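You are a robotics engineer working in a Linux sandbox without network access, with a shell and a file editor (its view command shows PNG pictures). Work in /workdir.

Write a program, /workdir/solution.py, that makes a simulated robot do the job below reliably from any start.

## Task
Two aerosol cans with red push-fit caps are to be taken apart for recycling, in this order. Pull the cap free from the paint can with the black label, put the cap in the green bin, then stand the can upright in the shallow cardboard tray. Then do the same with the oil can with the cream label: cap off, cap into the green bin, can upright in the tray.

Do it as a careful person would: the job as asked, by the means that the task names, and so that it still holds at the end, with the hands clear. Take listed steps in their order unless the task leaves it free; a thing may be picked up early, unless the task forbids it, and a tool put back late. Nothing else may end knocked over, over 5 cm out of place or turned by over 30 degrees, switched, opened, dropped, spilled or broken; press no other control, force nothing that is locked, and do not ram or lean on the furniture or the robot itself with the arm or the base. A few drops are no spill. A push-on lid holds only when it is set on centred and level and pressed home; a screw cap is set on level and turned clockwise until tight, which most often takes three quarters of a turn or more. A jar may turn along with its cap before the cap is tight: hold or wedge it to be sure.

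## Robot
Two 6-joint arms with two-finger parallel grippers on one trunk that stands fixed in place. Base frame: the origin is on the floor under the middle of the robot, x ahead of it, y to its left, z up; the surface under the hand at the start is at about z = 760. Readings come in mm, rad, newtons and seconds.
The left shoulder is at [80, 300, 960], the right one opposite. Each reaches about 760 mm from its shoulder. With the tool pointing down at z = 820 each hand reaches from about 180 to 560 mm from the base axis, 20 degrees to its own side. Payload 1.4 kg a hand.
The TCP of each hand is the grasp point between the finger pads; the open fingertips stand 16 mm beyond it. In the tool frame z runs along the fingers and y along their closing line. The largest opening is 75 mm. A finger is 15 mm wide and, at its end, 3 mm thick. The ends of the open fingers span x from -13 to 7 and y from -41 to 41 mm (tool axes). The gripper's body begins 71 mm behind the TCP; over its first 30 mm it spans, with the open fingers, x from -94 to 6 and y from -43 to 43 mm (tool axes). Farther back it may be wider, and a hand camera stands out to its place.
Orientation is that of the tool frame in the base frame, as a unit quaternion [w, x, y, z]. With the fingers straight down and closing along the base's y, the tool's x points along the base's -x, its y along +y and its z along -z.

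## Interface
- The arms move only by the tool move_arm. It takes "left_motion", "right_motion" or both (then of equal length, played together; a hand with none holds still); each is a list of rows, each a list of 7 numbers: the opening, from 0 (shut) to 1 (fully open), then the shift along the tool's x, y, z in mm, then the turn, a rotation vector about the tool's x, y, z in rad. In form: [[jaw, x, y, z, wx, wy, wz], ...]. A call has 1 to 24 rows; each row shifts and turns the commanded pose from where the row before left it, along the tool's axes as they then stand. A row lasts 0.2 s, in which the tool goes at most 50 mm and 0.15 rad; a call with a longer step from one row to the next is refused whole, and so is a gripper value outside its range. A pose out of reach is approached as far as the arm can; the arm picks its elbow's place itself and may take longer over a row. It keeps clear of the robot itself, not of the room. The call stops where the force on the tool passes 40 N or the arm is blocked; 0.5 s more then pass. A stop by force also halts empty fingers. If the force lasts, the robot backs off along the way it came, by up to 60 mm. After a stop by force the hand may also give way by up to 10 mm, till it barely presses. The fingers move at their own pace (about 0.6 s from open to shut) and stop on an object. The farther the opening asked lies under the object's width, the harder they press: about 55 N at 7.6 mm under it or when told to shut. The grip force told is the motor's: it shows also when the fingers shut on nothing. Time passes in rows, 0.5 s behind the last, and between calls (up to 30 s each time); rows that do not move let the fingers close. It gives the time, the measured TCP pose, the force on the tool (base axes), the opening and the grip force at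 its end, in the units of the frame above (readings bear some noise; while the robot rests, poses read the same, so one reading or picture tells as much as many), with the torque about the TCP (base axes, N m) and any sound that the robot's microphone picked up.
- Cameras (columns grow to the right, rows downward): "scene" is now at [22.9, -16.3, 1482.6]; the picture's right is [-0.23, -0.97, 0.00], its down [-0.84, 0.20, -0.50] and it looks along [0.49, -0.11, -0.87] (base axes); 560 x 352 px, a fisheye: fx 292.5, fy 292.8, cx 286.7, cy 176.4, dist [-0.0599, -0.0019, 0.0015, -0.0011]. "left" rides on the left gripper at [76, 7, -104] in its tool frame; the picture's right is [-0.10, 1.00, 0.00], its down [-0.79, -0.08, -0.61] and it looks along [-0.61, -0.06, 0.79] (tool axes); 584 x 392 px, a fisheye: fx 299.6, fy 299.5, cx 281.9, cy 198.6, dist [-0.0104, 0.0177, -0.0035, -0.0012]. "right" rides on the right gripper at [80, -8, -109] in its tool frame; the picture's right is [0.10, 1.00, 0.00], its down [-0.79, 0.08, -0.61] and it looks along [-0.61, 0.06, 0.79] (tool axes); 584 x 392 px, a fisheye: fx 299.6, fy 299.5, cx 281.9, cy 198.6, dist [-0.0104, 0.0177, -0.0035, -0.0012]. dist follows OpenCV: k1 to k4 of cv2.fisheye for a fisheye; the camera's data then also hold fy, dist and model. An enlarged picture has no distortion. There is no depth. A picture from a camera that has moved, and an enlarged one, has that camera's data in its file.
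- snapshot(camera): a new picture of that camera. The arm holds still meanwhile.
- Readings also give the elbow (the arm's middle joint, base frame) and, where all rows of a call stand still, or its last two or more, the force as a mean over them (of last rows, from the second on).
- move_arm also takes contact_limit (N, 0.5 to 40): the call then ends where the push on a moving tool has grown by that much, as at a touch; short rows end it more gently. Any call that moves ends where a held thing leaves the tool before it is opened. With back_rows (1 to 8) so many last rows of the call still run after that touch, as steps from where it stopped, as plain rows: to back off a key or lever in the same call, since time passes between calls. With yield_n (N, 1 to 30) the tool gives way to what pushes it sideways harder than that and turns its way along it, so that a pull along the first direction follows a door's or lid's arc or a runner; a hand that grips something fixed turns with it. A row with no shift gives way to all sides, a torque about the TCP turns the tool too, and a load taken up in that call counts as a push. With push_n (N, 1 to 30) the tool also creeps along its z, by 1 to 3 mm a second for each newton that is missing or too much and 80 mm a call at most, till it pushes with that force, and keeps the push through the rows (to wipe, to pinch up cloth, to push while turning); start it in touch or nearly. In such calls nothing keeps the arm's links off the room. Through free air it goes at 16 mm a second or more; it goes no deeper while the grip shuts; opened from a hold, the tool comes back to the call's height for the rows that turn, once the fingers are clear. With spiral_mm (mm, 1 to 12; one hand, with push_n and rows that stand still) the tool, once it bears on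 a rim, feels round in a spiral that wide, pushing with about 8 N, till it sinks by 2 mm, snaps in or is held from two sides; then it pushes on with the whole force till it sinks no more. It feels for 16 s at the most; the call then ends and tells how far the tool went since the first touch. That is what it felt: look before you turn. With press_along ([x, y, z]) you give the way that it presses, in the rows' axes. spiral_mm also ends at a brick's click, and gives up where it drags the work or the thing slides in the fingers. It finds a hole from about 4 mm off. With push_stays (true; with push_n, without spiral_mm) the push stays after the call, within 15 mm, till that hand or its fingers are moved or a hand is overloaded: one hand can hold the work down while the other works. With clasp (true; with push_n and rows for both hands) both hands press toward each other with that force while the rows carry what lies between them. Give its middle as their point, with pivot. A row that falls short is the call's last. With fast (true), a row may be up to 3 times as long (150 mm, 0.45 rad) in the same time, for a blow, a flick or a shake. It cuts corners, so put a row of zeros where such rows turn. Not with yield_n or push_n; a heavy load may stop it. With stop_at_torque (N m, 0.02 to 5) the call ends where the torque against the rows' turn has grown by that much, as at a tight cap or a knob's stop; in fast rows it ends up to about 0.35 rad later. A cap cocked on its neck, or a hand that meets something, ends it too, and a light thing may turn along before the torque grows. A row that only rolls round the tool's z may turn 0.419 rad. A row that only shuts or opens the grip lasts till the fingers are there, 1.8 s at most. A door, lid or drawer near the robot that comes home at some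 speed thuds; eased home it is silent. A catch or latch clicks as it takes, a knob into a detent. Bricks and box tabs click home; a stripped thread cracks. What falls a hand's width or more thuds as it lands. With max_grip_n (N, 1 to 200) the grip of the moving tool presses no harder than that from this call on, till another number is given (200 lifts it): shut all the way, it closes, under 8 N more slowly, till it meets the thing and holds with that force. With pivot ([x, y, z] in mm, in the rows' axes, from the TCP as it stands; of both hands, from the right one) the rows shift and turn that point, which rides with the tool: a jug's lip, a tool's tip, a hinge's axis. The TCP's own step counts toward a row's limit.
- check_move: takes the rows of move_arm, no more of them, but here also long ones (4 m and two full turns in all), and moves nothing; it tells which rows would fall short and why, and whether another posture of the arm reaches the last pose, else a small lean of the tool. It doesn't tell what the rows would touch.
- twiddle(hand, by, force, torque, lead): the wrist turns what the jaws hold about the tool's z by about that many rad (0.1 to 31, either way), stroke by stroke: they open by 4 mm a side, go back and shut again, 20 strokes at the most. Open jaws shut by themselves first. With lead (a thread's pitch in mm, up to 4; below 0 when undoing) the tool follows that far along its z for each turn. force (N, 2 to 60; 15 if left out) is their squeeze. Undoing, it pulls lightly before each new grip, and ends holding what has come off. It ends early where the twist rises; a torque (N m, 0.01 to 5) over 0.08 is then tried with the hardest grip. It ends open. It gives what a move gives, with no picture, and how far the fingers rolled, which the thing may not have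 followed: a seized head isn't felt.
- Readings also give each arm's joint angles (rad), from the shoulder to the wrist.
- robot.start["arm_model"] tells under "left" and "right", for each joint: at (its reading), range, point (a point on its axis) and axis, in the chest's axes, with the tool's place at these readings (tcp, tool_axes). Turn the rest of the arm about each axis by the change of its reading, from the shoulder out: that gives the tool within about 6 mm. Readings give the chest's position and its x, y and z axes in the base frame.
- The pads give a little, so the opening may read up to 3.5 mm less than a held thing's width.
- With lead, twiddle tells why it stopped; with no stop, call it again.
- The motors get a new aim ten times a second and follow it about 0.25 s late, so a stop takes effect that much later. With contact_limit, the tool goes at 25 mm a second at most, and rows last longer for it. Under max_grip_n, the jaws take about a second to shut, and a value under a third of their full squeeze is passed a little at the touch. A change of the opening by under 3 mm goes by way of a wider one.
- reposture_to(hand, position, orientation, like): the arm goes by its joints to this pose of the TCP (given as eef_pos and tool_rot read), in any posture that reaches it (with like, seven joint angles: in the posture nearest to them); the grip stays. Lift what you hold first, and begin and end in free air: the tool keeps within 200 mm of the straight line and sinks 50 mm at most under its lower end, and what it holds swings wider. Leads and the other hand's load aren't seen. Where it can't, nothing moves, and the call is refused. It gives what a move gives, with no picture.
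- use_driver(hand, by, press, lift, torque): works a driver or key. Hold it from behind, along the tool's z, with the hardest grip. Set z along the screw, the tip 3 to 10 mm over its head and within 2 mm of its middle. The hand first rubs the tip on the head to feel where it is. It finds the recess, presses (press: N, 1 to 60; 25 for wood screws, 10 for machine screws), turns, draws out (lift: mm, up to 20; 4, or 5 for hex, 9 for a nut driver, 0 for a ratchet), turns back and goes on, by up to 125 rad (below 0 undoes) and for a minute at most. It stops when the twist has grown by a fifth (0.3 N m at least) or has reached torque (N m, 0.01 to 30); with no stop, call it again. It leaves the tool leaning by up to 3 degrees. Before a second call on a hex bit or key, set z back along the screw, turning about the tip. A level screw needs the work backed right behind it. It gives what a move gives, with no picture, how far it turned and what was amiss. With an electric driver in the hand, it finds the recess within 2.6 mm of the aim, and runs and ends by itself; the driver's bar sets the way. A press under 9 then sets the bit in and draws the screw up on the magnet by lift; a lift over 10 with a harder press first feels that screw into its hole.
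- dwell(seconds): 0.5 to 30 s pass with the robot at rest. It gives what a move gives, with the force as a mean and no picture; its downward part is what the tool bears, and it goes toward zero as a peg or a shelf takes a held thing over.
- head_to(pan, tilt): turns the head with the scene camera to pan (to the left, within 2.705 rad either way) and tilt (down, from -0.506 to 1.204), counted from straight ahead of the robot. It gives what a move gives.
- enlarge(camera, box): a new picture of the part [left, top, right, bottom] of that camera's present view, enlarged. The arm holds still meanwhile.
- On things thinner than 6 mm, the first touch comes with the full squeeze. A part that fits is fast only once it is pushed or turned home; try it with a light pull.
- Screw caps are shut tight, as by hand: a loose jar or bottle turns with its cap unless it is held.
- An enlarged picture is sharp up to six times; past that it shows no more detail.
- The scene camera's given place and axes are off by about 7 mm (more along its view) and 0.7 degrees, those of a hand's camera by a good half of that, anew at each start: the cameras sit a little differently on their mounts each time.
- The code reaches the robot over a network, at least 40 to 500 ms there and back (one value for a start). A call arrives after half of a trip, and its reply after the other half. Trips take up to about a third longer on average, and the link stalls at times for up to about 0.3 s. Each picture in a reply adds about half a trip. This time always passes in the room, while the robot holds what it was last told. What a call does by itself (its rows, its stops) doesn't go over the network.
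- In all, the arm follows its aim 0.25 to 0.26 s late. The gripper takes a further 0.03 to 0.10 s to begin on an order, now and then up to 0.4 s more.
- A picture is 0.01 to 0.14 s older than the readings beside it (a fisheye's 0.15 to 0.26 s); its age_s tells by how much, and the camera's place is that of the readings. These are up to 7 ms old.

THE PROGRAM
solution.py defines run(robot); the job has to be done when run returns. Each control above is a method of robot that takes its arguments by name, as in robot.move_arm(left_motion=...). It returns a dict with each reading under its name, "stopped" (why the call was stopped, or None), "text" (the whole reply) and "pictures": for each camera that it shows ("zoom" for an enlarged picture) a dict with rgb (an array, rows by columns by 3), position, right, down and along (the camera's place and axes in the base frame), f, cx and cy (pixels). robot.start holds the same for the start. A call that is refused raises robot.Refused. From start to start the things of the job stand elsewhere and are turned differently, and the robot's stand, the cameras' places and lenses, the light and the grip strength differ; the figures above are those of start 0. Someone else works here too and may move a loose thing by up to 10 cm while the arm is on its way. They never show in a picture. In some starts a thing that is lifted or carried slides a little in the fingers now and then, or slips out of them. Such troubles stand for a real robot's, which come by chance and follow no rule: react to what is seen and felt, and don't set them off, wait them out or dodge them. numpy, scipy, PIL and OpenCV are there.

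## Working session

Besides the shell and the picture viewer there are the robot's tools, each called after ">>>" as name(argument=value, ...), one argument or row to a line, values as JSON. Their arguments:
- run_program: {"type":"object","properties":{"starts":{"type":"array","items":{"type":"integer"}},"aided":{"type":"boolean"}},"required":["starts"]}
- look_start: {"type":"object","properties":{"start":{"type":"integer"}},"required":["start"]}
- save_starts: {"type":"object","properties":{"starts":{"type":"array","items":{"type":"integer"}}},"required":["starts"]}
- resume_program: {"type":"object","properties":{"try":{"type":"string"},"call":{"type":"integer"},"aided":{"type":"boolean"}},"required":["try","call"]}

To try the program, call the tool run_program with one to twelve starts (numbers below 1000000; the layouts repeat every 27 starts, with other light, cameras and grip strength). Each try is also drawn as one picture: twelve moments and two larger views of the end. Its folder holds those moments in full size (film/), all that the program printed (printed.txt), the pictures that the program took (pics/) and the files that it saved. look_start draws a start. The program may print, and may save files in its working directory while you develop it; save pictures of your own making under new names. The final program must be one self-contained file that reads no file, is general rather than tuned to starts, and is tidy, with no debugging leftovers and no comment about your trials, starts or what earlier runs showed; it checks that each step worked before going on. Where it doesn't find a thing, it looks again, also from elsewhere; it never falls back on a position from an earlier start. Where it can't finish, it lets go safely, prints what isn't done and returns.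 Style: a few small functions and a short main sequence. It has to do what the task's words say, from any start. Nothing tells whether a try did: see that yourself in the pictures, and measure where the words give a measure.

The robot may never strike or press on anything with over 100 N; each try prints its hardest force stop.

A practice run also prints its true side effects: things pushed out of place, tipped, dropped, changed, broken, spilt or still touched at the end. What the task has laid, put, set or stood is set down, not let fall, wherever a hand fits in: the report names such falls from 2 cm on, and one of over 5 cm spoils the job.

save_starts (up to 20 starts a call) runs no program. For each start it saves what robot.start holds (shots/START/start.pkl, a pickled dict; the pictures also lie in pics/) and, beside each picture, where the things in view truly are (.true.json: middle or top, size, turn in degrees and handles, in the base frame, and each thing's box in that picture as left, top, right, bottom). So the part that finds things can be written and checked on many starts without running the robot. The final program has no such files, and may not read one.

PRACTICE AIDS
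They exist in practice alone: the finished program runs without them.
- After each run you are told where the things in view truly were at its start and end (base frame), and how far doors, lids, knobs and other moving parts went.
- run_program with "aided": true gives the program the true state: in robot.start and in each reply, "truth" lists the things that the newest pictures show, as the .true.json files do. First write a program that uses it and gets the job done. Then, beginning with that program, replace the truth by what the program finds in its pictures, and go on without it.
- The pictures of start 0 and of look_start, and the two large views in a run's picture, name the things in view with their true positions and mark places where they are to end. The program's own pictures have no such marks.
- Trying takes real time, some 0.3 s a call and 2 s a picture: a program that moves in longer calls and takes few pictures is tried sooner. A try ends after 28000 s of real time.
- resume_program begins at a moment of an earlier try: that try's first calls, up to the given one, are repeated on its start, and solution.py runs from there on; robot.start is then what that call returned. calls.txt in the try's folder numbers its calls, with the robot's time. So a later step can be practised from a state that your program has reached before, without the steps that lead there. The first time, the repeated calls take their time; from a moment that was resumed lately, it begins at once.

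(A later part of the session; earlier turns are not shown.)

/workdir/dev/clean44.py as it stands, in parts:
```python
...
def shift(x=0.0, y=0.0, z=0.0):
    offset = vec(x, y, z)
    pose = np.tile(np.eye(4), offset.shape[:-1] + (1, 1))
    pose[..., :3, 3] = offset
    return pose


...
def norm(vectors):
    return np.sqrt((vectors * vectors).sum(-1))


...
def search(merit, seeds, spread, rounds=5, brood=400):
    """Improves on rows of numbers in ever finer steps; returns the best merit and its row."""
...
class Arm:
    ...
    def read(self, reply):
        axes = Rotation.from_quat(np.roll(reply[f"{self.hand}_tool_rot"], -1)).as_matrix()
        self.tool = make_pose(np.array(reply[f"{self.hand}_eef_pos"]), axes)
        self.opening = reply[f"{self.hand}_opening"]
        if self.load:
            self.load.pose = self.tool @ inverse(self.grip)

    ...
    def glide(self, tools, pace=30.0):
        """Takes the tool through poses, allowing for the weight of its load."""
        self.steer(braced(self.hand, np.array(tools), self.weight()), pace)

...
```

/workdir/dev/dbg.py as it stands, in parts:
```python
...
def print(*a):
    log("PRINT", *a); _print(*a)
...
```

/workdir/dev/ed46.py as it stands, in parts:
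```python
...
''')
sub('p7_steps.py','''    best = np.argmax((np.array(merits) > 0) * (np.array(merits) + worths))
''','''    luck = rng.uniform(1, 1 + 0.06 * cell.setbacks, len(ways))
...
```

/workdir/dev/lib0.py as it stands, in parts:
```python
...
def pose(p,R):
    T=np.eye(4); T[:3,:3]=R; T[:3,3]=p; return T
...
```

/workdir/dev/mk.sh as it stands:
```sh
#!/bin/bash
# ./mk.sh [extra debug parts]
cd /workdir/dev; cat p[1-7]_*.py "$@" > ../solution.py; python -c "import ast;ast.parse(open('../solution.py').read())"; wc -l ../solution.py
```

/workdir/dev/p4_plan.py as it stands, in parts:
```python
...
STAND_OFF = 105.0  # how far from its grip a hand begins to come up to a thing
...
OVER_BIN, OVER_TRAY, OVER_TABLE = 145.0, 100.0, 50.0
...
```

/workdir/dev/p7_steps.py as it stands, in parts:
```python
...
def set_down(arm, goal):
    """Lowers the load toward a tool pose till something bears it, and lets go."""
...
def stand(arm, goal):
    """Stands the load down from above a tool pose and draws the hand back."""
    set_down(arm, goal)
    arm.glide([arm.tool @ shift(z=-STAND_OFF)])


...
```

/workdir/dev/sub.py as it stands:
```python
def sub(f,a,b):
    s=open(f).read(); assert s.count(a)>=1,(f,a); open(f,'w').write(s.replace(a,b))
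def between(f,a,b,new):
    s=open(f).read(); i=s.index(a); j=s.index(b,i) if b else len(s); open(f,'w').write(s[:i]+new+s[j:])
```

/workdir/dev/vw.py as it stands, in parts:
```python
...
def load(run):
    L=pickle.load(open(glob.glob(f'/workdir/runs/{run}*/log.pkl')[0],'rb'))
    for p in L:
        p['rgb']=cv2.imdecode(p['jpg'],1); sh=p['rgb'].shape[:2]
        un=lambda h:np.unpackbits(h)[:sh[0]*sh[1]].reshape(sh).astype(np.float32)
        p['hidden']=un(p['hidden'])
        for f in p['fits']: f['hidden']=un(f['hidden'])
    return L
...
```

>>> run_program(
  starts=[8100,8103,8104,8105,8107,8109,8111,8113,8116,8121,8124,8125],
  aided=false,
)

```text
start 8100: the program ran to its end; ended at 490 s after 185 calls; force stops 0; side effects: none; picture: runs/049_start8100/film.png
truly, at the start (base frame, mm): spray can middle [431.0, -304.0, 849.0], turned -13.0 degrees; lid middle [431.0, -304.0, 933.0], turned -13.0 degrees; bin green top [442.0, -6.0, 764.0], turned 174.0 degrees; small cardboard tray middle [792.0, -72.0, 796.0], turned -76.0 degrees; penetrating oil can middle [443.0, 337.0, 841.0], turned -128.0 degrees; lid middle [443.0, 337.0, 913.0], turned -128.0 degrees; parts bin middle [442.0, -6.0, 822.0], turned 174.0 degrees
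truly, at the end (base frame, mm): spray can middle [689.0, -206.0, 853.0], turned -78.0 degrees; lid middle [449.0, 42.0, 796.0], turned -106.0 degrees; small cardboard tray middle [792.0, -72.0, 796.0], turned -75.0 degrees; penetrating oil can middle [673.0, 31.0, 845.0], turned -115.0 degrees; lid middle [405.0, -35.0, 787.0], turned -137.0 degrees
Both caps are in the bin and both cans stand in the tray.

start 8103: the program ran to its end; ended at 494 s after 214 calls; force stops 0; side effects: none; picture: runs/049_start8103/film.png
truly, at the start (base frame, mm): spray can middle [490.0, -426.0, 849.0], turned 175.0 degrees; lid middle [490.0, -426.0, 933.0], turned 175.0 degrees; bin green top [359.0, -134.0, 764.0], turned 161.0 degrees; small cardboard tray middle [776.0, -143.0, 796.0], turned -10.0 degrees; penetrating oil can middle [461.0, 182.0, 841.0], turned 43.0 degrees; lid middle [461.0, 182.0, 913.0], turned 43.0 degrees
truly, at the end (base frame, mm): spray can middle [670.0, -221.0, 853.0], turned -129.0 degrees; lid middle [345.0, -178.0, 796.0], turned -86.0 degrees; bin green top [359.0, -134.0, 764.0], turned 161.0 degrees; small cardboard tray middle [776.0, -143.0, 796.0], turned -10.0 degrees; penetrating oil can middle [670.0, 8.0, 845.0], turned 43.0 degrees; lid middle [340.0, -80.0, 787.0], turned 38.0 degrees
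the paint can slipped out of the right hand
the paint can slipped out of the right hand
Both caps are in the bin and both cans stand in the tray.

start 8104: the program ran to its end; ended at 444 s after 192 calls; force stops 0; side effects: none; picture: runs/049_start8104/film.png
truly, at the start (base frame, mm): spray can middle [374.0, -166.0, 849.0], turned -25.0 degrees; lid middle [374.0, -166.0, 933.0], turned -25.0 degrees; bin green top [390.0, 113.0, 764.0], turned 180.0 degrees; small cardboard tray middle [750.0, 100.0, 796.0], turned -90.0 degrees; penetrating oil can middle [502.0, 309.0, 841.0], turned -168.0 degrees; lid middle [502.0, 309.0, 913.0], turned -168.0 degrees; parts bin middle [390.0, 113.0, 822.0], turned 180.0 degrees
truly, at the end (base frame, mm): spray can middle [617.0, -19.0, 853.0], turned -59.0 degrees; lid middle [360.0, 192.0, 790.0], turned -81.0 degrees; bin green top [391.0, 114.0, 764.0], turned 180.0 degrees; small cardboard tray middle [750.0, 100.0, 796.0], turned -90.0 degrees; penetrating oil can middle [638.0, 210.0, 845.0], turned 174.0 degrees; lid middle [357.0, 86.0, 787.0], turned -170.0 degrees
Both caps are in the bin and both cans stand in the tray.

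start 8105: the program ran to its end; ended at 487 s after 182 calls; force stops 0; side effects: none; picture: runs/049_start8105/film.png
truly, at the start (base frame, mm): spray can middle [491.0, -541.0, 849.0], turned 62.0 degrees; lid middle [491.0, -541.0, 933.0], turned 62.0 degrees; bin green top [416.0, -173.0, 764.0], turned -5.0 degrees; small cardboard tray middle [781.0, -177.0, 796.0], turned 170.0 degrees; penetrating oil can middle [541.0, 153.0, 841.0], turned -36.0 degrees; lid middle [541.0, 153.0, 913.0], turned -36.0 degrees
truly, at the end (base frame, mm): spray can middle [668.0, -260.0, 853.0], turned 119.0 degrees; lid middle [376.0, -235.0, 790.0], turned 96.0 degrees; small cardboard tray middle [781.0, -177.0, 796.0], turned 170.0 degrees; penetrating oil can middle [678.0, -119.0, 845.0], turned -114.0 degrees; lid middle [385.0, -141.0, 787.0], turned -68.0 degrees
Both caps are in the bin and both cans stand in the tray.

start 8107: the program ran to its end; ended at 443 s after 178 calls; force stops 0; side effects: none; picture: runs/049_start8107/film.png
truly, at the start (base frame, mm): spray can middle [680.0, 139.0, 849.0], turned -73.0 degrees; lid middle [680.0, 139.0, 933.0], turned -73.0 degrees; bin green top [402.0, 306.0, 764.0], turned 45.0 degrees; small cardboard tray middle [656.0, 536.0, 796.0], turned -57.0 degrees; penetrating oil can middle [206.0, 566.0, 841.0], turned -3.0 degrees; lid middle [206.0, 566.0, 913.0], turned -3.0 degrees; parts bin middle [402.0, 306.0, 822.0], turned 45.0 degrees
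truly, at the end (base frame, mm): spray can middle [597.0, 591.0, 853.0], turned -24.0 degrees; lid middle [338.0, 321.0, 790.0], turned -40.0 degrees; small cardboard tray middle [656.0, 536.0, 796.0], turned -57.0 degrees; penetrating oil can middle [649.0, 428.0, 845.0], turned -28.0 degrees; lid middle [408.0, 252.0, 787.0], turned 11.0 degrees
Both caps are in the bin and both cans stand in the tray.

start 8109: the program ran to its end; ended at 465 s after 186 calls; force stops 0; side effects: none; picture: runs/049_start8109/film.png
truly, at the start (base frame, mm): spray can middle [487.0, -458.0, 849.0], turned 40.0 degrees; lid middle [487.0, -458.0, 933.0], turned 40.0 degrees; bin green top [405.0, -114.0, 764.0], turned 171.0 degrees; small cardboard tray middle [761.0, -85.0, 796.0], turned -88.0 degrees; penetrating oil can middle [387.0, 106.0, 841.0], turned 171.0 degrees; lid middle [387.0, 106.0, 913.0], turned 171.0 degrees; parts bin middle [405.0, -114.0, 822.0], turned 171.0 degrees
truly, at the end (base frame, mm): spray can middle [650.0, -242.0, 853.0], turned 64.0 degrees; lid middle [428.0, -68.0, 797.0], turned 42.0 degrees; bin green top [405.0, -114.0, 764.0], turned 170.0 degrees; small cardboard tray middle [761.0, -85.0, 796.0], turned -88.0 degrees; penetrating oil can middle [665.0, 32.0, 845.0], turned -178.0 degrees; lid middle [361.0, -164.0, 787.0], turned -146.0 degrees
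Both caps are in the bin and both cans stand in the tray.

start 8111: the program ran to its end; ended at 425 s after 183 calls; force stops 0; side effects: none; picture: runs/049_start8111/film.png
truly, at the start (base frame, mm): spray can middle [364.0, -223.0, 849.0], turned 25.0 degrees; lid middle [364.0, -223.0, 933.0], turned 25.0 degrees; bin green top [390.0, 133.0, 764.0], turned 9.0 degrees; small cardboard tray middle [754.0, 19.0, 796.0], turned 73.0 degrees; penetrating oil can middle [501.0, 397.0, 841.0], turned 19.0 degrees; lid middle [501.0, 397.0, 913.0], turned 19.0 degrees; parts bin middle [390.0, 133.0, 822.0], turned 9.0 degrees
truly, at the end (base frame, mm): spray can middle [617.0, -37.0, 853.0], turned 8.0 degrees; lid middle [353.0, 199.0, 790.0], turned -7.0 degrees; small cardboard tray middle [754.0, 19.0, 796.0], turned 73.0 degrees; penetrating oil can middle [656.0, 173.0, 845.0], turned -23.0 degrees; lid middle [364.0, 113.0, 787.0], turned 4.0 degrees
Both caps are in the bin and both cans stand in the tray.

start 8113: the simulator could not run this start; take another

start 8116: the program ran to its end; ended at 555 s after 220 calls; force stops 0; side effects: none; picture: runs/049_start8116/film.png
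truly, at the start (base frame, mm): spray can middle [337.0, -168.0, 849.0], turned 146.0 degrees; lid middle [337.0, -168.0, 933.0], turned 146.0 degrees; bin green top [533.0, 41.0, 764.0], turned 125.0 degrees; small cardboard tray middle [771.0, -204.0, 796.0], turned -139.0 degrees; penetrating oil can middle [779.0, 334.0, 841.0], turned 131.0 degrees; lid middle [779.0, 334.0, 913.0], turned 131.0 degrees; parts bin middle [533.0, 41.0, 822.0], turned 125.0 degrees
truly, at the end (base frame, mm): spray can middle [621.0, -190.0, 853.0], turned 107.0 degrees; lid middle [486.0, 46.0, 790.0], turned 51.0 degrees; small cardboard tray middle [772.0, -204.0, 796.0], turned -139.0 degrees; penetrating oil can middle [687.0, -288.0, 845.0], turned 21.0 degrees; lid middle [584.0, 85.0, 796.0], turned 38.0 degrees
Both caps are in the bin and both cans stand in the tray.

start 8121: the program ran to its end; ended at 440 s after 193 calls; force stops 0; side effects: none; picture: runs/049_start8121/film.png
truly, at the start (base frame, mm): spray can middle [515.0, -90.0, 849.0], turned 99.0 degrees; lid middle [515.0, -90.0, 933.0], turned 99.0 degrees; bin green top [400.0, 157.0, 764.0], turned 0.0 degrees; small cardboard tray middle [690.0, 157.0, 796.0], turned -90.0 degrees; penetrating oil can middle [318.0, 476.0, 841.0], turned -11.0 degrees; lid middle [318.0, 476.0, 913.0], turned -11.0 degrees; parts bin middle [400.0, 157.0, 822.0], turned 0.0 degrees
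truly, at the end (base frame, mm): spray can middle [588.0, 49.0, 853.0], turned 92.0 degrees; lid middle [372.0, 122.0, 790.0], turned 68.0 degrees; small cardboard tray middle [690.0, 157.0, 796.0], turned -90.0 degrees; penetrating oil can middle [697.0, 201.0, 845.0], turned -72.0 degrees; lid middle [369.0, 223.0, 787.0], turned -74.0 degrees
Both caps are in the bin and both cans stand in the tray.

start 8124: the program ran to its end; ended at 473 s after 198 calls; force stops 0; side effects: none; picture: runs/049_start8124/film.png
truly, at the start (base frame, mm): spray can middle [399.0, -431.0, 849.0], turned -40.0 degrees; lid middle [399.0, -431.0, 933.0], turned -40.0 degrees; bin green top [478.0, -121.0, 764.0], turned 16.0 degrees; small cardboard tray middle [828.0, -173.0, 796.0], turned 170.0 degrees; penetrating oil can middle [550.0, 201.0, 841.0], turned -56.0 degrees; lid middle [550.0, 201.0, 913.0], turned -56.0 degrees; parts bin middle [478.0, -121.0, 822.0], turned 16.0 degrees
truly, at the end (base frame, mm): spray can middle [677.0, -267.0, 853.0], turned -17.0 degrees; lid middle [424.0, -62.0, 790.0], turned 2.0 degrees; small cardboard tray middle [828.0, -172.0, 796.0], turned 170.0 degrees; penetrating oil can middle [701.0, -17.0, 845.0], turned -59.0 degrees; lid middle [477.0, -138.0, 796.0], turned -75.0 degrees
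Both caps are in the bin and both cans stand in the tray.

start 8125: the program ran to its end; ended at 460 s after 184 calls; force stops 0; side effects: none; picture: runs/049_start8125/film.png
truly, at the start (base frame, mm): spray can middle [480.0, -367.0, 849.0], turned -45.0 degrees; lid middle [480.0, -367.0, 933.0], turned -45.0 degrees; bin green top [443.0, -50.0, 764.0], turned 0.0 degrees; small cardboard tray middle [787.0, -52.0, 796.0], turned -24.0 degrees; penetrating oil can middle [556.0, 281.0, 841.0], turned 95.0 degrees; lid middle [556.0, 281.0, 913.0], turned 95.0 degrees; parts bin middle [443.0, -50.0, 822.0], turned 0.0 degrees
truly, at the end (base frame, mm): spray can middle [642.0, -97.0, 853.0], turned -15.0 degrees; lid middle [460.0, 22.0, 797.0], turned -105.0 degrees; small cardboard tray middle [787.0, -52.0, 796.0], turned -25.0 degrees; penetrating oil can middle [714.0, 121.0, 845.0], turned 112.0 degrees; lid middle [417.0, -78.0, 802.0], turned 99.0 degrees
Both caps are in the bin and both cans stand in the tray.
```

```bash
cd /workdir/dev; cat > chk.py <<'EOF'
import numpy as np
# start: tray(x,y,yaw), bin(x,y,yaw), cans, caps   (true end positions from the run's report)
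R={8100:((792,-72,-75),(442,-6,174),[(689,-206),(673,31)],[(449,42),(405,-35)]),
8103:((776,-143,-10),(359,-134,161),[(670,-221),(670,8)],[(345,-178),(340,-80)]),
8104:((750,100,-90),(391,114,180),[(617,-19),(638,210)],[(360,192),(357,86)]),
8105:((781,-177,170),(416,-173,-5),[(668,-260),(678,-119)],[(376,-235),(385,-141)]),
8107:((656,536,-57),(402,306,45),[(597,591),(649,428)],[(338,321),(408,252)]),
8109:((761,-85,-88),(405,-114,170),[(650,-242),(665,32)],[(428,-68),(361,-164)]),
8111:((754,19,73),(390,133,9),[(617,-37),(656,173)],[(353,199),(364,113)]),
8116:((772,-204,-139),(533,41,125),[(621,-190),(687,-288)],[(486,46),(584,85)]),
8121:((690,157,-90),(400,157,0),[(588,49),(697,201)],[(372,122),(369,223)]),
8124:((828,-172,170),(478,-121,16),[(677,-267),(701,-17)],[(424,-62),(477,-138)]),
8125:((787,-52,-25),(443,-50,0),[(642,-97),(714,121)],[(460,22),(417,-78)])}
def depth(b,p,half):
    a=np.radians(b[2]); d=np.subtract(p,b[:2]); l=[d@[np.cos(a),np.sin(a)],d@[-np.sin(a),np.cos(a)]]
    return int(np.min(np.subtract(half,np.abs(l))))
for s,(t,b,cans,caps) in R.items(): print(s,'can axis inside tray edge',[depth(t,p,(192,192)) for p in cans],'cap inside bin edge',[depth(b,p,(75,117)) for p in caps])
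EOF
python chk.py; python -c "
import json;print([ (t['name'],t.get('size'),t.get('yaw')) for t in json.load(open('/workdir/shots/0/pics/000_scene.true.json'))['things']])"
```

```text
8100 can axis inside tray edge [57, 61] cap inside bin edge [68, 41]
8103 can axis inside tray edge [96, 61] cap inside bin edge [70, 39]
8104 can axis inside tray edge [59, 80] cap inside bin edge [39, 41]
8105 can axis inside tray edge [90, 80] cap inside bin edge [40, 41]
8107 can axis inside tray edge [113, 105] cap inside bin edge [40, 41]
8109 can axis inside tray edge [38, 71] cap inside bin edge [60, 40]
8111 can axis inside tray edge [77, 53] cap inside bin edge [46, 46]
8116 can axis inside tray edge [82, 72] cap inside bin edge [43, 49]
8121 can axis inside tray edge [84, 148] cap inside bin edge [47, 44]
8124 can axis inside tray edge [59, 40] cap inside bin edge [39, 69]
8125 can axis inside tray edge [79, 52] cap inside bin edge [45, 49]
[('spray can', [66.0, 66.0, 179.0], -13.0), ('lid', [66.0, 66.0, 51.0], -13.0), ('small cardboard tray', [385.0, 385.0, 72.0], -76.0), ('penetrating oil can', [66.0, 66.0, 162.0], -128.0), ('lid', [66.0, 66.0, 46.0], -128.0), ('parts bin', [150.0, 235.0, 125.0], 174.0)]
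```

View /workdir/runs/049_start8103/film.png

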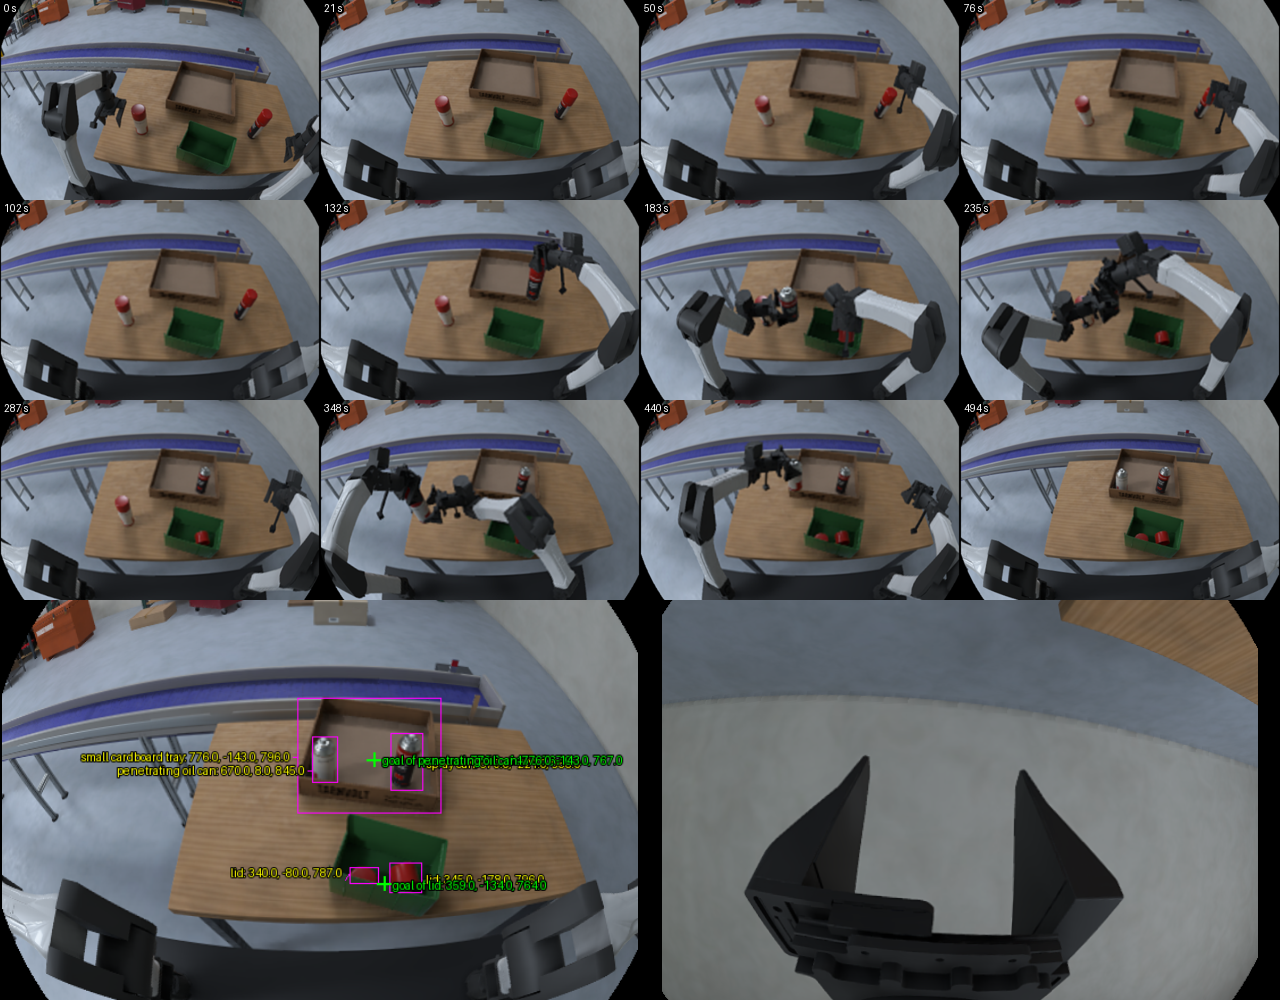

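```bash
cd /workdir/dev; cat > t_s8.py <<'EOF'
import glob,re,pickle,numpy as np
np.set_printoptions(precision=0,suppress=True,linewidth=200)
def depth(c,yaw,p):
    a=np.radians(yaw); d=np.subtract(p,c[:2]); return 192-max(abs(d@[np.cos(a),np.sin(a)]),abs(d@[-np.sin(a),np.cos(a)]))
out=[]
for f in sorted(glob.glob('/workdir/runs/04[1578]*/out.txt')):
    L=open(f).read().split('\n'); P=pickle.load(open(f.replace('out.txt','log.pkl'),'rb'))
    T=[p['truth'] for p in P if p['camera']=='scene' and p['truth']]
    if not T: continue
    th=T[-1]; th=th['things'] if isinstance(th,dict) else th; th={t['name']:t for t in th}
    if not all(k in th for k in('spray can','penetrating oil can','small cardboard tray')): continue
    tray=th['small cardboard tray']
    st=[]
    for i,l in enumerate(L):
        m=re.search(r' stand (\w+) \[(.*?)\]p(-?\d+)',l)
        if m:
            tr=[k for k in L[max(0,i-3):i] if 'tray/' in k]
            if tr: st.append((m[1],np.array(m[2].split(),float),m[3],np.array(re.search(r'\[(.*)\]',tr[0])[1].replace('-',' -').split(),float)))
    if len(st)!=2: continue
    for (h,g,p,tr),n in zip(st,('spray can','penetrating oil can')):
        c=np.array(th[n]['centre'][:2]); out.append((depth(tray['centre'],tray['yaw'],c),f.split('/')[-2],h[0],p,depth(tr,tr[2],g[:2]),c-g[:2],tr[:2]-tray['centre'][:2]))
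for o in sorted(out,key=lambda o:o[0])[:16]: print(f"{o[1]:16} {o[2]} p{o[3]} true depth {o[0]:.0f} planned {o[4]:.0f} can err {o[5]} tray err {o[6]}")
d=np.array([(o[0],o[4]) for o in out]); print(len(d),'planned',np.percentile(d[:,1],[0,10,50,90]),'loss',np.percentile(d[:,1]-d[:,0],[50,75,90,97,100]))
for h in 'lr':
    e=np.array([o[5] for o in out if o[2]==h]); print(h,len(e),e.mean(0),e.std(0))
e=np.array([o[6] for o in out]); print('tray',e.mean(0),e.std(0))
EOF
python t_s8.py; grep -l "can did not come to rest" ../runs/0[2-4]*/out.txt
```

```text
041_start5404    r p15 true depth 39 planned 76 can err [ -9. -45.] tray err [-11.   8.]
047_start4324    r p15 true depth 39 planned 75 can err [ -8. -44.] tray err [-14.   8.]
047_start4329    r p25 true depth 40 planned 75 can err [ -9. -33.] tray err [-8. -4.]
041_start5409    l p15 true depth 44 planned 76 can err [-15.  52.] tray err [-18. -21.]
048_start810016  l p15 true depth 46 planned 73 can err [-28.  -2.] tray err [-12.   7.]
047_start4332    l p25 true depth 50 planned 93 can err [-41.  10.] tray err [-3.  3.]
048_start810024  l p15 true depth 52 planned 55 can err [-4.  7.] tray err [ -5. -20.]
048_start54019   l p25 true depth 53 planned 75 can err [-22.  15.] tray err [-2. -4.]
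047_start4325    r p15 true depth 54 planned 76 can err [-17.  16.] tray err [-1.  7.]
048_start54019   r p25 true depth 56 planned 73 can err [-11.  -6.] tray err [  2. -10.]
047_start4332    l p45 true depth 57 planned 74 can err [-6. 23.] tray err [-12.  -4.]
047_start4331    l p25 true depth 58 planned 74 can err [-13.   8.] tray err [-5. -5.]
041_start5412    l p35 true depth 59 planned 93 can err [-28.  11.] tray err [-8. -6.]
041_start5405    r p15 true depth 59 planned 77 can err [-10.   5.] tray err [-6.  6.]
047_start4320    r p25 true depth 61 planned 92 can err [-28. -18.] tray err [-8.  8.]
048_start810024  r p25 true depth 62 planned 75 can err [-7. -1.] tray err [-8.  2.]
72 planned [55. 73. 92. 94.] loss [ 9. 17. 27. 36. 43.]
l 31 [-9.  6.] [10. 11.]
r 41 [-10.  -7.] [ 6. 12.]
tray [-5.  2.] [5. 7.]
../runs/021_start24/out.txt
../runs/021_start6/out.txt
../runs/021_start7/out.txt
../runs/021_start9/out.txt
```

```bash
cd /workdir/runs; for r in 047_start4324 047_start4329; do echo $r; awk '/hand_over/{c++} c==1' $r/out.txt | awk '/survey/{exit} 1' | grep -v "fit.*scene" | cut -c1-120 | uniq | tail -n +5 | awk '!(/fit/ && n++%4)' | head -40; done
```

```text
047_start4324
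 152.3 grasp right paint can [ 570.  -19. 1086.]p13 [  4.   0. 117.]p15
 157.3    mv r 18 [ 338.  -433.4 1086.7] off [ 3.  -0.2  2.3] [-0.3 -0.5  0.5] F [-2.  2. -1.] op 75.1
 161.5    mv r 18 [ 523.6 -112.9 1109.5] off [1.3 2.2 0.4] [ 0.3 -0.   0.8] F [-5. -1. -2.] op 75.1
 161.5   fit 9 right paint can/bare 0.55 [ 8.  12.6 11.4  0.1 -2.1]
 165.7    mv r 10 [ 541.7  -47.3 1107.7] off [ 2.8  3.3 -0.4] [ 0.2 -0.3  0.1] F [-5. -1. -1.] op 75.1
 165.7   fit 10 right paint can/bare 0.57 [-2.8  1.4  1.4  1.1 -0.5]
 168.6    mv r 6 [ 555.4  -22.7 1108.2] off [ 1.6  2.2 -2.1] [-0.   0.7 -0.2] F [-5. -3. -2.] op 75.1
 170.4    mv r 6 [ 564.2   -4.1 1103.2] off [ 1.1  1.9 -3.1] [-0.   0.6  0. ] F [-6. -2. -3.] op 75.1
 172.0    mv r 1 [ 563.3   -3.3 1103.2] off [ 2.   1.1 -3.1] [-0.1  0.4 -0.3] F [-1. -1.  0.] op 63.2
 173.8    mv r 6 [ 563.8   -4.1 1105.6] off [ 2.5  1.9 36. ] [ 2.2 -6.2  0.1] F [ 1. -1. -2.] op 63.2
 175.7    mv l 6 [567.  -21.9 999.3] off [-0.2 -0.5  1.2] [-0.1 -0.1 -0.2] F [ 1. -0. -0.] op 64.6
 176.8    mv l 1 [566.7 -21.4 999.2] off [ 0.1 -1.   1.3] [ 0.  -0.1 -0. ] F [-1.  0. -1.] op 75.1
 179.2    mv l 9 [ 545.8   78.  1000. ] off [0.7 2.5 6.1] [-0.  -0.9 -0.3] F [ 4. -2. -1.] op 75.1
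 184.4    mv l 19 [ 382.3  409.  1079.4] off [-2.8 -0.9 -1.2] [-0.1  0.5  0.7] F [2. 0. 2.] op 75.1
 188.9    mv l 19 [  69.3  594.7 1082.5] off [-3.2  0.2  3.7] [-0.1  0.4  0.6] F [-0. -1. -3.] op 75.1
 192.7    mv r 10 [659.8  -8.3 991.4] off [ 6.3  2.3 34.4] [ 1.6 -5.7  1.3] F [-4. -2. -0.] op 63.2
 195.0 stand right [658.  -9. 884.]p15
 195.0 set_down right [658.  -9. 884.]p15
 197.8    mv r 7 [656.8  -9.8 965.5] off [ 7.7  3.6 30.3] [ 1.9 -5.7  1.4] F [ 2.  1. -0.] op 63.2
 199.9    mv r 7 [657.8  -8.5 936.4] off [ 8.1  3.6 29.4] [ 2.1 -5.8  1.1] F [-1.  0.  0.] op 63.2
 202.0    mv r 7 [658.1  -8.5 907.2] off [ 8.1  3.5 28.6] [ 2.2 -5.4  0.9] F [ 1. -0. -0.] op 63.2
 203.4    mv r 4 [656.9  -8.2 898.2] off [ 9.4  3.1 29.3] [ 2.1 -5.2  0.7] F [0. 1. 0.] op 63.2
 204.9    mv r 4 [657.9  -9.  893.4] off [ 9.6  3.5 27.1] [ 2.  -5.2  0.6] F [-4. -1.  0.] op 63.2
 206.3    mv r 4 [659.3  -8.2 893.1] off [ 8.5  3.2 20.4] [ 1.5 -4.7  0.5] F [-6. -1. -0.] op 63.2
 207.8    mv r 4 [659.1  -7.2 892.7] off [ 7.5  1.8 13.8] [ 0.9 -3.9  0.4] F [ 0. -1.  1.] op 63.2
 209.3    mv r 4 [659.4  -7.6 892.5] off [6.3 0.8 7. ] [ 0.3 -2.9  0.2] F [0. 0. 2.] op 63.2
 210.7    mv r 4 [659.5  -7.8 892.2] off [5.  0.  0.3] [-0.3 -2.   0.2] F [-6. -1.  1.] op 63.2
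 212.2    mv r 4 [659.5  -7.  891.6] off [ 3.6 -1.6 -6.1] [-0.8 -1.1 -0.1] F [-8. -2.  2.] op 63.2
 213.7    mv r 4 [659.4  -7.  891.9] off [ 0.1  0.  -3.3] [-0.2 -0.2  0. ] F [-4. -1.  1.] op 63.2
 214.7    mv r 1 [659.8  -7.3 891.8] off [-0.3  0.3 -3.2] [-0.1 -0.1  0.1] F [-5. -2.  1.] op 75.1
 217.2    mv r 9 [614.2 -98.5 906. ] off [ 1.1 -0.4 11.5] [ 0.2 -1.6  0.3] F [ 5.  1. -0.] op 75.1
 218.8 withdraw left
 220.3    mv l 4 [  70.1  595.5 1083.8] off [-1.3 -0.1  0.3] [ 0.1 -0.1  0.3] F [-1.  1.  1.] op 75.1
 220.3 withdraw right
 221.8    mv r 4 [614.2 -98.3 905.6] off [-0.1 -0.3  0.5] [-0.   0.1  0. ] F [-1.  0. -1.] op 75.1
047_start4329
 145.3 grasp right paint can [ 550.   42. 1019.]p22 [  4.   0. 116.]p25
 150.5    mv r 19 [ 333.9 -414.9 1070.6] off [ 2.5  0.1 -0.9] [ 0.  -0.1  0.7] F [-1. -1.  2.] op 75.0
 155.0    mv r 19 [ 513.8  -51.3 1057. ] off [3.7 1.5 1.2] [ 0.3 -0.3  0.5] F [-6. -1. -2.] op 75.0
 155.0   fit 9 right paint can/bare 0.62 [ 20.2 -13.  -25.4   5.9  -1.5]
 160.2    mv r 13 [ 554.9   16.  1012. ] off [ 4.   1.3 -1. ] [ 0.2  0.3 -0.2] F [-6. -2. -1.] op 75.0
 160.2   fit 10 right paint can/bare 0.54 [ 3.4 -0.6  7.9 -0.   0.2]
 163.2    mv r 6 [ 566.1   40.6 1013.7] off [ 2.5  0.4 -4.3] [-0.4  1.1 -0.4] F [-6. -3. -1.] op 75.0
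 165.2    mv r 6 [ 571.1   59.  1003. ] off [ 1.9  0.8 -4.7] [-0.1  0.8 -0.4] F [-6. -4. -0.] op 75.0
 166.9    mv r 1 [ 570.2   60.4 1003.3] off [ 2.8 -0.6 -5. ] [-0.4  0.5 -0.4] F [-1. -1.  1.] op 63.0
 168.9    mv r 6 [ 570.2   60.6 1005.1] off [ 7.6  3.4 34.5] [ 2.5 -5.4 -0. ] F [ 3.  1. -1.] op 63.0
 170.6    mv l 5 [548.   41.6 929.2] off [-0.4 -1.3  2. ] [-0.   0.  -0.2] F [-1. -1.  0.] op 64.5
 171.8    mv l 1 [547.8  41.4 929.1] off [-0.2 -1.1  2.1] [-0.1 -0.1 -0.2] F [-3.  1. -0.] op 75.0
 174.4    mv l 9 [518.9 138.6 933.7] off [-2.   1.9  4.4] [-0.  -0.3 -0.1] F [ 4. -1. -2.] op 75.0
 179.8    mv l 19 [ 345.3  425.4 1007.1] off [-1.4  0.9  5. ] [ 0.3 -0.2  0.7] F [ 1. -0. -2.] op 75.0
 184.3    mv l 19 [  69.6  595.9 1083.4] off [-3.5 -1.   2.8] [-0.3  0.2  0.6] F [ 0. -2. -2.] op 75.0
 189.2    mv r 16 [ 660.5 -208.1  986.6] off [ 9.5  0.1 28. ] [ 0.8 -5.3  1.1] F [ 1. -0. -2.] op 62.4
 191.8 stand right [ 660. -208.  883.]p25
 191.8 set_down right [ 660. -208.  883.]p25
 194.8    mv r 7 [ 659.7 -208.8  962.6] off [ 9.7  0.7 22. ] [ 1.  -5.   1.4] F [ 1. -0. -2.] op 62.4
 197.0    mv r 7 [ 659.  -208.3  931.5] off [10.7  0.7 23.1] [ 1.  -5.   1.4] F [-3. -0. -3.] op 62.4
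 199.2    mv r 7 [ 660.2 -208.7  903.6] off [10.4  1.2 21. ] [ 1.  -4.8  1.5] F [ 0.  0. -3.] op 62.4
 200.7    mv r 4 [ 659.7 -208.7  896. ] off [10.6  1.6 21.6] [ 0.9 -4.6  1.5] F [-1.  0. -2.] op 62.4
 202.3    mv r 4 [ 659.6 -208.5  888.7] off [10.9  1.9 21.9] [ 0.8 -4.8  1.5] F [-1. -0. -1.] op 62.4
 203.8    mv r 4 [ 660.3 -207.6  882.7] off [10.5  1.2 20.9] [ 0.9 -4.7  1.3] F [ 1.  1. -3.] op 62.4
 205.4    mv r 4 [ 661.7 -207.7  882.2] off [ 8.8  0.7 14.4] [ 0.3 -3.9  0.9] F [ 2. -1.  0.] op 62.4
 206.9    mv r 4 [ 661.4 -206.7  881.8] off [ 7.3 -0.9  7.8] [-0.4 -3.   0.5] F [-2. -0.  0.] op 62.4
 208.5    mv r 4 [ 661.3 -206.8  881.6] off [ 5.9 -2.3  1. ] [-0.9 -2.1 -0. ] F [ 1. -0.  1.] op 62.4
 210.1    mv r 4 [ 661.3 -206.7  881.3] off [ 4.5 -3.9 -5.7] [-1.5 -1.1 -0.5] F [ 1. -0.  2.] op 62.4
 211.6    mv r 4 [ 661.2 -206.4  881.5] off [ 0.1 -0.3 -3.2] [-0.1 -0.2  0.1] F [ 4. -1.  1.] op 62.4
 212.8    mv r 1 [ 662.1 -206.7  881.2] off [-0.8  0.  -2.9] [-0.   0.5 -0. ] F [ 3. -0.  1.] op 75.0
 215.4    mv r 9 [ 609.9 -285.4  915.7] off [-1.4 -1.1  7.6] [ 0.2 -0.7  0.4] F [ 5. -1. -1.] op 75.0
 217.1 withdraw left
 218.7    mv l 4 [  70.   596.4 1085. ] off [-1.1  0.1  0.1] [-0.1  0.   0.2] F [-1. -1. -0.] op 75.0
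 218.7 withdraw right
 220.2    mv r 4 [ 609.5 -284.7  915.1] off [ 0.4 -0.8  0.7] [ 0.  -0.  -0.3] F [ 1. -1.  0.] op 75.0
```

```bash
cd /workdir/dev; cat > t_s9.py <<'EOF'
import glob,re,pickle,numpy as np
np.set_printoptions(precision=0,suppress=True,linewidth=200)
rows=[]
for f in sorted(glob.glob('/workdir/runs/04[1578]*/out.txt')):
    L=open(f).read().split('\n'); P=pickle.load(open(f.replace('out.txt','log.pkl'),'rb'))
    def tr(p):
        th=p['truth'] or []; th=th['things'] if isinstance(th,dict) else th; return {t['name']:t for t in th}
    S=[p for p in P if p['camera']=='scene']
    st=[(float(l.split()[0]),re.search(r' stand (\w+) \[(.*?)\]p(-?\d+)',l)) for l in L if re.search(r' stand (\w+) \[',l)]
    if len(st)!=2: continue
    for (t,m),n in zip(st,('spray can','penetrating oil can')):
        before=[p for p in S if p['clock']<=t+.1][-1]; after=[p for p in S if p['clock']>t+.1 and n in tr(p)]
        if n not in tr(before) or not after: continue
        T=before['tools'][m[1]]; h=T[:2,2]/np.linalg.norm(T[:2,2]); R=np.array([h,[-h[1],h[0]]])
        b,a=tr(before)[n],tr(after[0])[n]
        g=np.array(m[2].split(),float)
        rows.append((f.split('/')[-2],n[:5],m[1][0],m[3],R@(np.array(b['centre'][:2])-T[:2,3]),b['centre'][2]-T[2,3],R@(np.array(a['centre'][:2])-g[:2]),(a['yaw']-b['yaw']+180)%360-180,b['size']))
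for r in sorted(rows,key=lambda r:-np.linalg.norm(r[6]))[:14]: print(f"{r[0]:16} {r[1]} {r[2]} p{r[3]} held(along,across) {r[4]} dz {r[5]:.0f}  stood {r[6]} turned {r[7]:.0f}",r[8])
print(len(rows)); 
for k in (4,6): a=np.array([r[k] for r in rows]); print(a.mean(0),a.std(0))
for p in ('15','25','35','45'):
    a=np.array([r[6] for r in rows if r[3]==p]); print(p,len(a),a.mean(0),a.std(0))
EOF
python t_s9.py
```

```text
041_start5409    penet l p15 held(along,across) [-22.  10.] dz -42  stood [-53.  11.] turned -6 [66.0, 66.0, 162.0]
041_start5404    spray r p15 held(along,across) [-12.  -4.] dz -36  stood [-44. -13.] turned -50 [66.0, 66.0, 179.0]
047_start4324    spray r p15 held(along,across) [-15.  -5.] dz -38  stood [-43. -13.] turned -46 [66.0, 66.0, 179.0]
047_start4332    spray l p25 held(along,across) [-11.   2.] dz -38  stood [-42.   5.] turned 54 [66.0, 66.0, 179.0]
047_start4329    spray r p25 held(along,across) [-20.  -0.] dz -26  stood [-32. -12.] turned -28 [66.0, 66.0, 179.0]
047_start4320    spray r p25 held(along,across) [-12.  -4.] dz -36  stood [-32. -10.] turned -44 [66.0, 66.0, 179.0]
041_start5400    spray r p25 held(along,across) [-11.  -4.] dz -32  stood [-29.  -9.] turned -30 [66.0, 66.0, 179.0]
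041_start5412    penet l p35 held(along,across) [-11.   1.] dz -37  stood [-29.   7.] turned 19 [66.0, 66.0, 162.0]
041_start5409    spray r p35 held(along,across) [-9.  2.] dz -17  stood [-29.  -7.] turned -40 [66.0, 66.0, 179.0]
048_start810016  penet l p15 held(along,across) [-20. -15.] dz -28  stood [-22. -17.] turned -21 [66.0, 66.0, 162.0]
048_start810026  spray r p35 held(along,across) [-11.  -1.] dz -26  stood [-26.  -5.] turned -28 [66.0, 66.0, 179.0]
048_start54019   penet l p25 held(along,across) [-4.  1.] dz -35  stood [-26.   5.] turned 28 [66.0, 66.0, 162.0]
047_start4332    penet l p45 held(along,across) [-9.  3.] dz -34  stood [-21.  11.] turned 11 [66.0, 66.0, 162.0]
047_start4325    penet r p15 held(along,across) [-14.   4.] dz -32  stood [-23.   5.] turned 2 [66.0, 66.0, 162.0]
64
[-10.  -0.] [5. 4.]
[-14.  -1.] [12.  6.]
15 20 [-15.   1.] [16.  8.]
25 20 [-14.  -2.] [11.  5.]
35 23 [-13.  -2.] [7. 4.]
45 1 [-21.  11.] [0. 0.]
```

```bash
cd /workdir/dev; python - <<'EOF'
from sub import *
sub('p7_steps.py','''    """Stands the load down from above a tool pose and draws the hand back."""
    set_down(arm, goal)
    arm.glide([arm.tool @ shift(z=-STAND_OFF)])
''','''    """Stands the load down from above a tool pose. The open hand rises off it before it draws
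    back, so that no finger drags it along."""
    set_down(arm, goal)
    arm.glide([shift(z=OVER_TABLE) @ arm.tool], 20.0)
    arm.glide([arm.tool @ shift(z=-STAND_OFF / 2)])
''')
EOF
./mk.sh dbg.py; sed -i "s#04\[1578\]#'+sys.argv[1]+'#; s#^import glob#import sys,glob#" t_s9.py t_s8.py; grep -n "glob.glob" t_s9.py t_s8.py
```

```text
1608 ../solution.py
t_s9.py:4:for f in sorted(glob.glob('/workdir/runs/'+sys.argv[1]+'*/out.txt')):
t_s8.py:6:for f in sorted(glob.glob('/workdir/runs/'+sys.argv[1]+'*/out.txt')):
```

>>> run_program(
  starts=[4324,4329,4332,4320,5409,5404,810016,54019],
  aided=true,
)

```text
start 4324: the program ran to its end; ended at 442 s after 184 calls; force stops 0; side effects: none; picture: runs/050_start4324/film.png
truly, at the start (base frame, mm): spray can middle [374.0, -166.0, 849.0], turned -25.0 degrees; lid middle [374.0, -166.0, 933.0], turned -25.0 degrees; bin green top [390.0, 113.0, 764.0], turned 180.0 degrees; small cardboard tray middle [750.0, 100.0, 796.0], turned -90.0 degrees; penetrating oil can middle [502.0, 309.0, 841.0], turned -168.0 degrees; lid middle [502.0, 309.0, 913.0], turned -168.0 degrees; parts bin middle [390.0, 113.0, 822.0], turned 180.0 degrees
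truly, at the end (base frame, mm): spray can middle [665.0, -31.0, 853.0], turned -16.0 degrees; lid middle [361.0, 190.0, 790.0], turned -75.0 degrees; bin green top [392.0, 116.0, 764.0], turned 180.0 degrees; small cardboard tray middle [750.0, 100.0, 796.0], turned -90.0 degrees; penetrating oil can middle [644.0, 202.0, 845.0], turned 173.0 degrees; lid middle [357.0, 97.0, 787.0], turned -171.0 degrees
Both caps are in the bin and both cans stand in the tray.

start 4329: the program ran to its end; ended at 467 s after 186 calls; force stops 0; side effects: none; picture: runs/050_start4329/film.png
truly, at the start (base frame, mm): spray can middle [487.0, -458.0, 849.0], turned 40.0 degrees; lid middle [487.0, -458.0, 933.0], turned 40.0 degrees; bin green top [405.0, -114.0, 764.0], turned 171.0 degrees; small cardboard tray middle [761.0, -85.0, 796.0], turned -88.0 degrees; penetrating oil can middle [387.0, 106.0, 841.0], turned 171.0 degrees; lid middle [387.0, 106.0, 913.0], turned 171.0 degrees; parts bin middle [405.0, -114.0, 822.0], turned 171.0 degrees
truly, at the end (base frame, mm): spray can middle [658.0, -197.0, 853.0], turned 48.0 degrees; lid middle [391.0, -45.0, 804.0], turned 45.0 degrees; bin green top [408.0, -111.0, 764.0], turned 170.0 degrees; small cardboard tray middle [761.0, -85.0, 796.0], turned -88.0 degrees; penetrating oil can middle [662.0, 32.0, 845.0], turned 174.0 degrees; lid middle [367.0, -161.0, 787.0], turned -159.0 degrees
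Both caps are in the bin and both cans stand in the tray.

start 4332: the program ran to its end; ended at 475 s after 189 calls; force stops 0; side effects: none; picture: runs/050_start4332/film.png
truly, at the start (base frame, mm): spray can middle [536.0, -138.0, 849.0], turned -110.0 degrees; lid middle [536.0, -138.0, 933.0], turned -110.0 degrees; bin green top [420.0, 88.0, 764.0], turned -19.0 degrees; small cardboard tray middle [740.0, 163.0, 796.0], turned -90.0 degrees; penetrating oil can middle [459.0, 427.0, 841.0], turned -97.0 degrees; lid middle [459.0, 427.0, 913.0], turned -97.0 degrees; parts bin middle [420.0, 88.0, 822.0], turned -19.0 degrees
truly, at the end (base frame, mm): spray can middle [643.0, 262.0, 853.0], turned -79.0 degrees; lid middle [440.0, 130.0, 797.0], turned -126.0 degrees; small cardboard tray middle [740.0, 163.0, 796.0], turned -90.0 degrees; penetrating oil can middle [611.0, 135.0, 845.0], turned -156.0 degrees; lid middle [374.0, 66.0, 787.0], turned -129.0 degrees
Both caps are in the bin and both cans stand in the tray.

start 4320: the program ran to its end; ended at 445 s after 183 calls; force stops 0; side effects: none; picture: runs/050_start4320/film.png
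truly, at the start (base frame, mm): spray can middle [431.0, -304.0, 849.0], turned -13.0 degrees; lid middle [431.0, -304.0, 933.0], turned -13.0 degrees; bin green top [442.0, -6.0, 764.0], turned 174.0 degrees; small cardboard tray middle [792.0, -72.0, 796.0], turned -76.0 degrees; penetrating oil can middle [443.0, 337.0, 841.0], turned -128.0 degrees; lid middle [443.0, 337.0, 913.0], turned -128.0 degrees; parts bin middle [442.0, -6.0, 822.0], turned 174.0 degrees
truly, at the end (base frame, mm): spray can middle [719.0, -201.0, 853.0], turned 12.0 degrees; lid middle [416.0, 51.0, 790.0], turned -41.0 degrees; bin green top [443.0, -7.0, 764.0], turned 174.0 degrees; small cardboard tray middle [792.0, -72.0, 796.0], turned -76.0 degrees; penetrating oil can middle [676.0, 29.0, 845.0], turned -158.0 degrees; lid middle [403.0, -38.0, 787.0], turned -135.0 degrees
Both caps are in the bin and both cans stand in the tray.

start 5409: the program ran to its end; ended at 424 s after 181 calls; force stops 0; side effects: none; picture: runs/050_start5409/film.png
truly, at the start (base frame, mm): spray can middle [487.0, -458.0, 849.0], turned 40.0 degrees; lid middle [487.0, -458.0, 933.0], turned 40.0 degrees; bin green top [405.0, -114.0, 764.0], turned 171.0 degrees; small cardboard tray middle [761.0, -85.0, 796.0], turned -88.0 degrees; penetrating oil can middle [387.0, 106.0, 841.0], turned 171.0 degrees; lid middle [387.0, 106.0, 913.0], turned 171.0 degrees; parts bin middle [405.0, -114.0, 822.0], turned 171.0 degrees
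truly, at the end (base frame, mm): spray can middle [660.0, -199.0, 853.0], turned 78.0 degrees; lid middle [416.0, -75.0, 796.0], turned 62.0 degrees; bin green top [406.0, -114.0, 764.0], turned 170.0 degrees; small cardboard tray middle [761.0, -85.0, 796.0], turned -88.0 degrees; penetrating oil can middle [663.0, 30.0, 845.0], turned 167.0 degrees; lid middle [363.0, -184.0, 787.0], turned -156.0 degrees
Both caps are in the bin and both cans stand in the tray.

start 5404: the program ran to its end; ended at 467 s after 195 calls; force stops 0; side effects: none; picture: runs/050_start5404/film.png
truly, at the start (base frame, mm): spray can middle [374.0, -166.0, 849.0], turned -25.0 degrees; lid middle [374.0, -166.0, 933.0], turned -25.0 degrees; bin green top [390.0, 113.0, 764.0], turned 180.0 degrees; small cardboard tray middle [750.0, 100.0, 796.0], turned -90.0 degrees; penetrating oil can middle [502.0, 309.0, 841.0], turned -168.0 degrees; lid middle [502.0, 309.0, 913.0], turned -168.0 degrees; parts bin middle [390.0, 113.0, 822.0], turned 180.0 degrees
truly, at the end (base frame, mm): spray can middle [657.0, -46.0, 853.0], turned -38.0 degrees; lid middle [355.0, 181.0, 790.0], turned -79.0 degrees; bin green top [390.0, 113.0, 764.0], turned 180.0 degrees; small cardboard tray middle [750.0, 100.0, 796.0], turned -90.0 degrees; penetrating oil can middle [647.0, 206.0, 845.0], turned 164.0 degrees; lid middle [358.0, 88.0, 787.0], turned -171.0 degrees
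Both caps are in the bin and both cans stand in the tray.

start 810016: the program ran to its end; ended at 604 s after 238 calls; force stops 0; side effects: none; picture: runs/050_start810016/film.png
truly, at the start (base frame, mm): spray can middle [337.0, -168.0, 849.0], turned 146.0 degrees; lid middle [337.0, -168.0, 933.0], turned 146.0 degrees; bin green top [533.0, 41.0, 764.0], turned 125.0 degrees; small cardboard tray middle [771.0, -204.0, 796.0], turned -139.0 degrees; penetrating oil can middle [779.0, 334.0, 841.0], turned 131.0 degrees; lid middle [779.0, 334.0, 913.0], turned 131.0 degrees; parts bin middle [533.0, 41.0, 822.0], turned 125.0 degrees
truly, at the end (base frame, mm): spray can middle [620.0, -204.0, 853.0], turned 134.0 degrees; lid middle [528.0, -4.0, 790.0], turned -109.0 degrees; bin green top [533.0, 41.0, 764.0], turned 125.0 degrees; small cardboard tray middle [772.0, -204.0, 796.0], turned -139.0 degrees; penetrating oil can middle [709.0, -291.0, 845.0], turned 3.0 degrees; lid middle [569.0, 89.0, 797.0], turned 28.0 degrees
the oil can is not where it seemed to be
Both caps are in the bin and both cans stand in the tray.

start 54019: the program ran to its end; ended at 490 s after 186 calls; force stops 0; side effects: none; picture: runs/050_start54019/film.png
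truly, at the start (base frame, mm): spray can middle [413.0, -241.0, 849.0], turned 28.0 degrees; lid middle [413.0, -241.0, 933.0], turned 28.0 degrees; small cardboard tray middle [790.0, 46.0, 796.0], turned -90.0 degrees; penetrating oil can middle [550.0, 218.0, 841.0], turned 0.0 degrees; lid middle [550.0, 218.0, 913.0], turned 0.0 degrees; parts bin middle [500.0, 46.0, 822.0], turned 0.0 degrees
truly, at the end (base frame, mm): spray can middle [672.0, -93.0, 853.0], turned 16.0 degrees; lid middle [464.0, -5.0, 790.0], turned 3.0 degrees; small cardboard tray middle [790.0, 46.0, 796.0], turned -90.0 degrees; penetrating oil can middle [666.0, 162.0, 845.0], turned 67.0 degrees; lid middle [470.0, 78.0, 802.0], turned 80.0 degrees
Both caps are in the bin and both cans stand in the tray.
```

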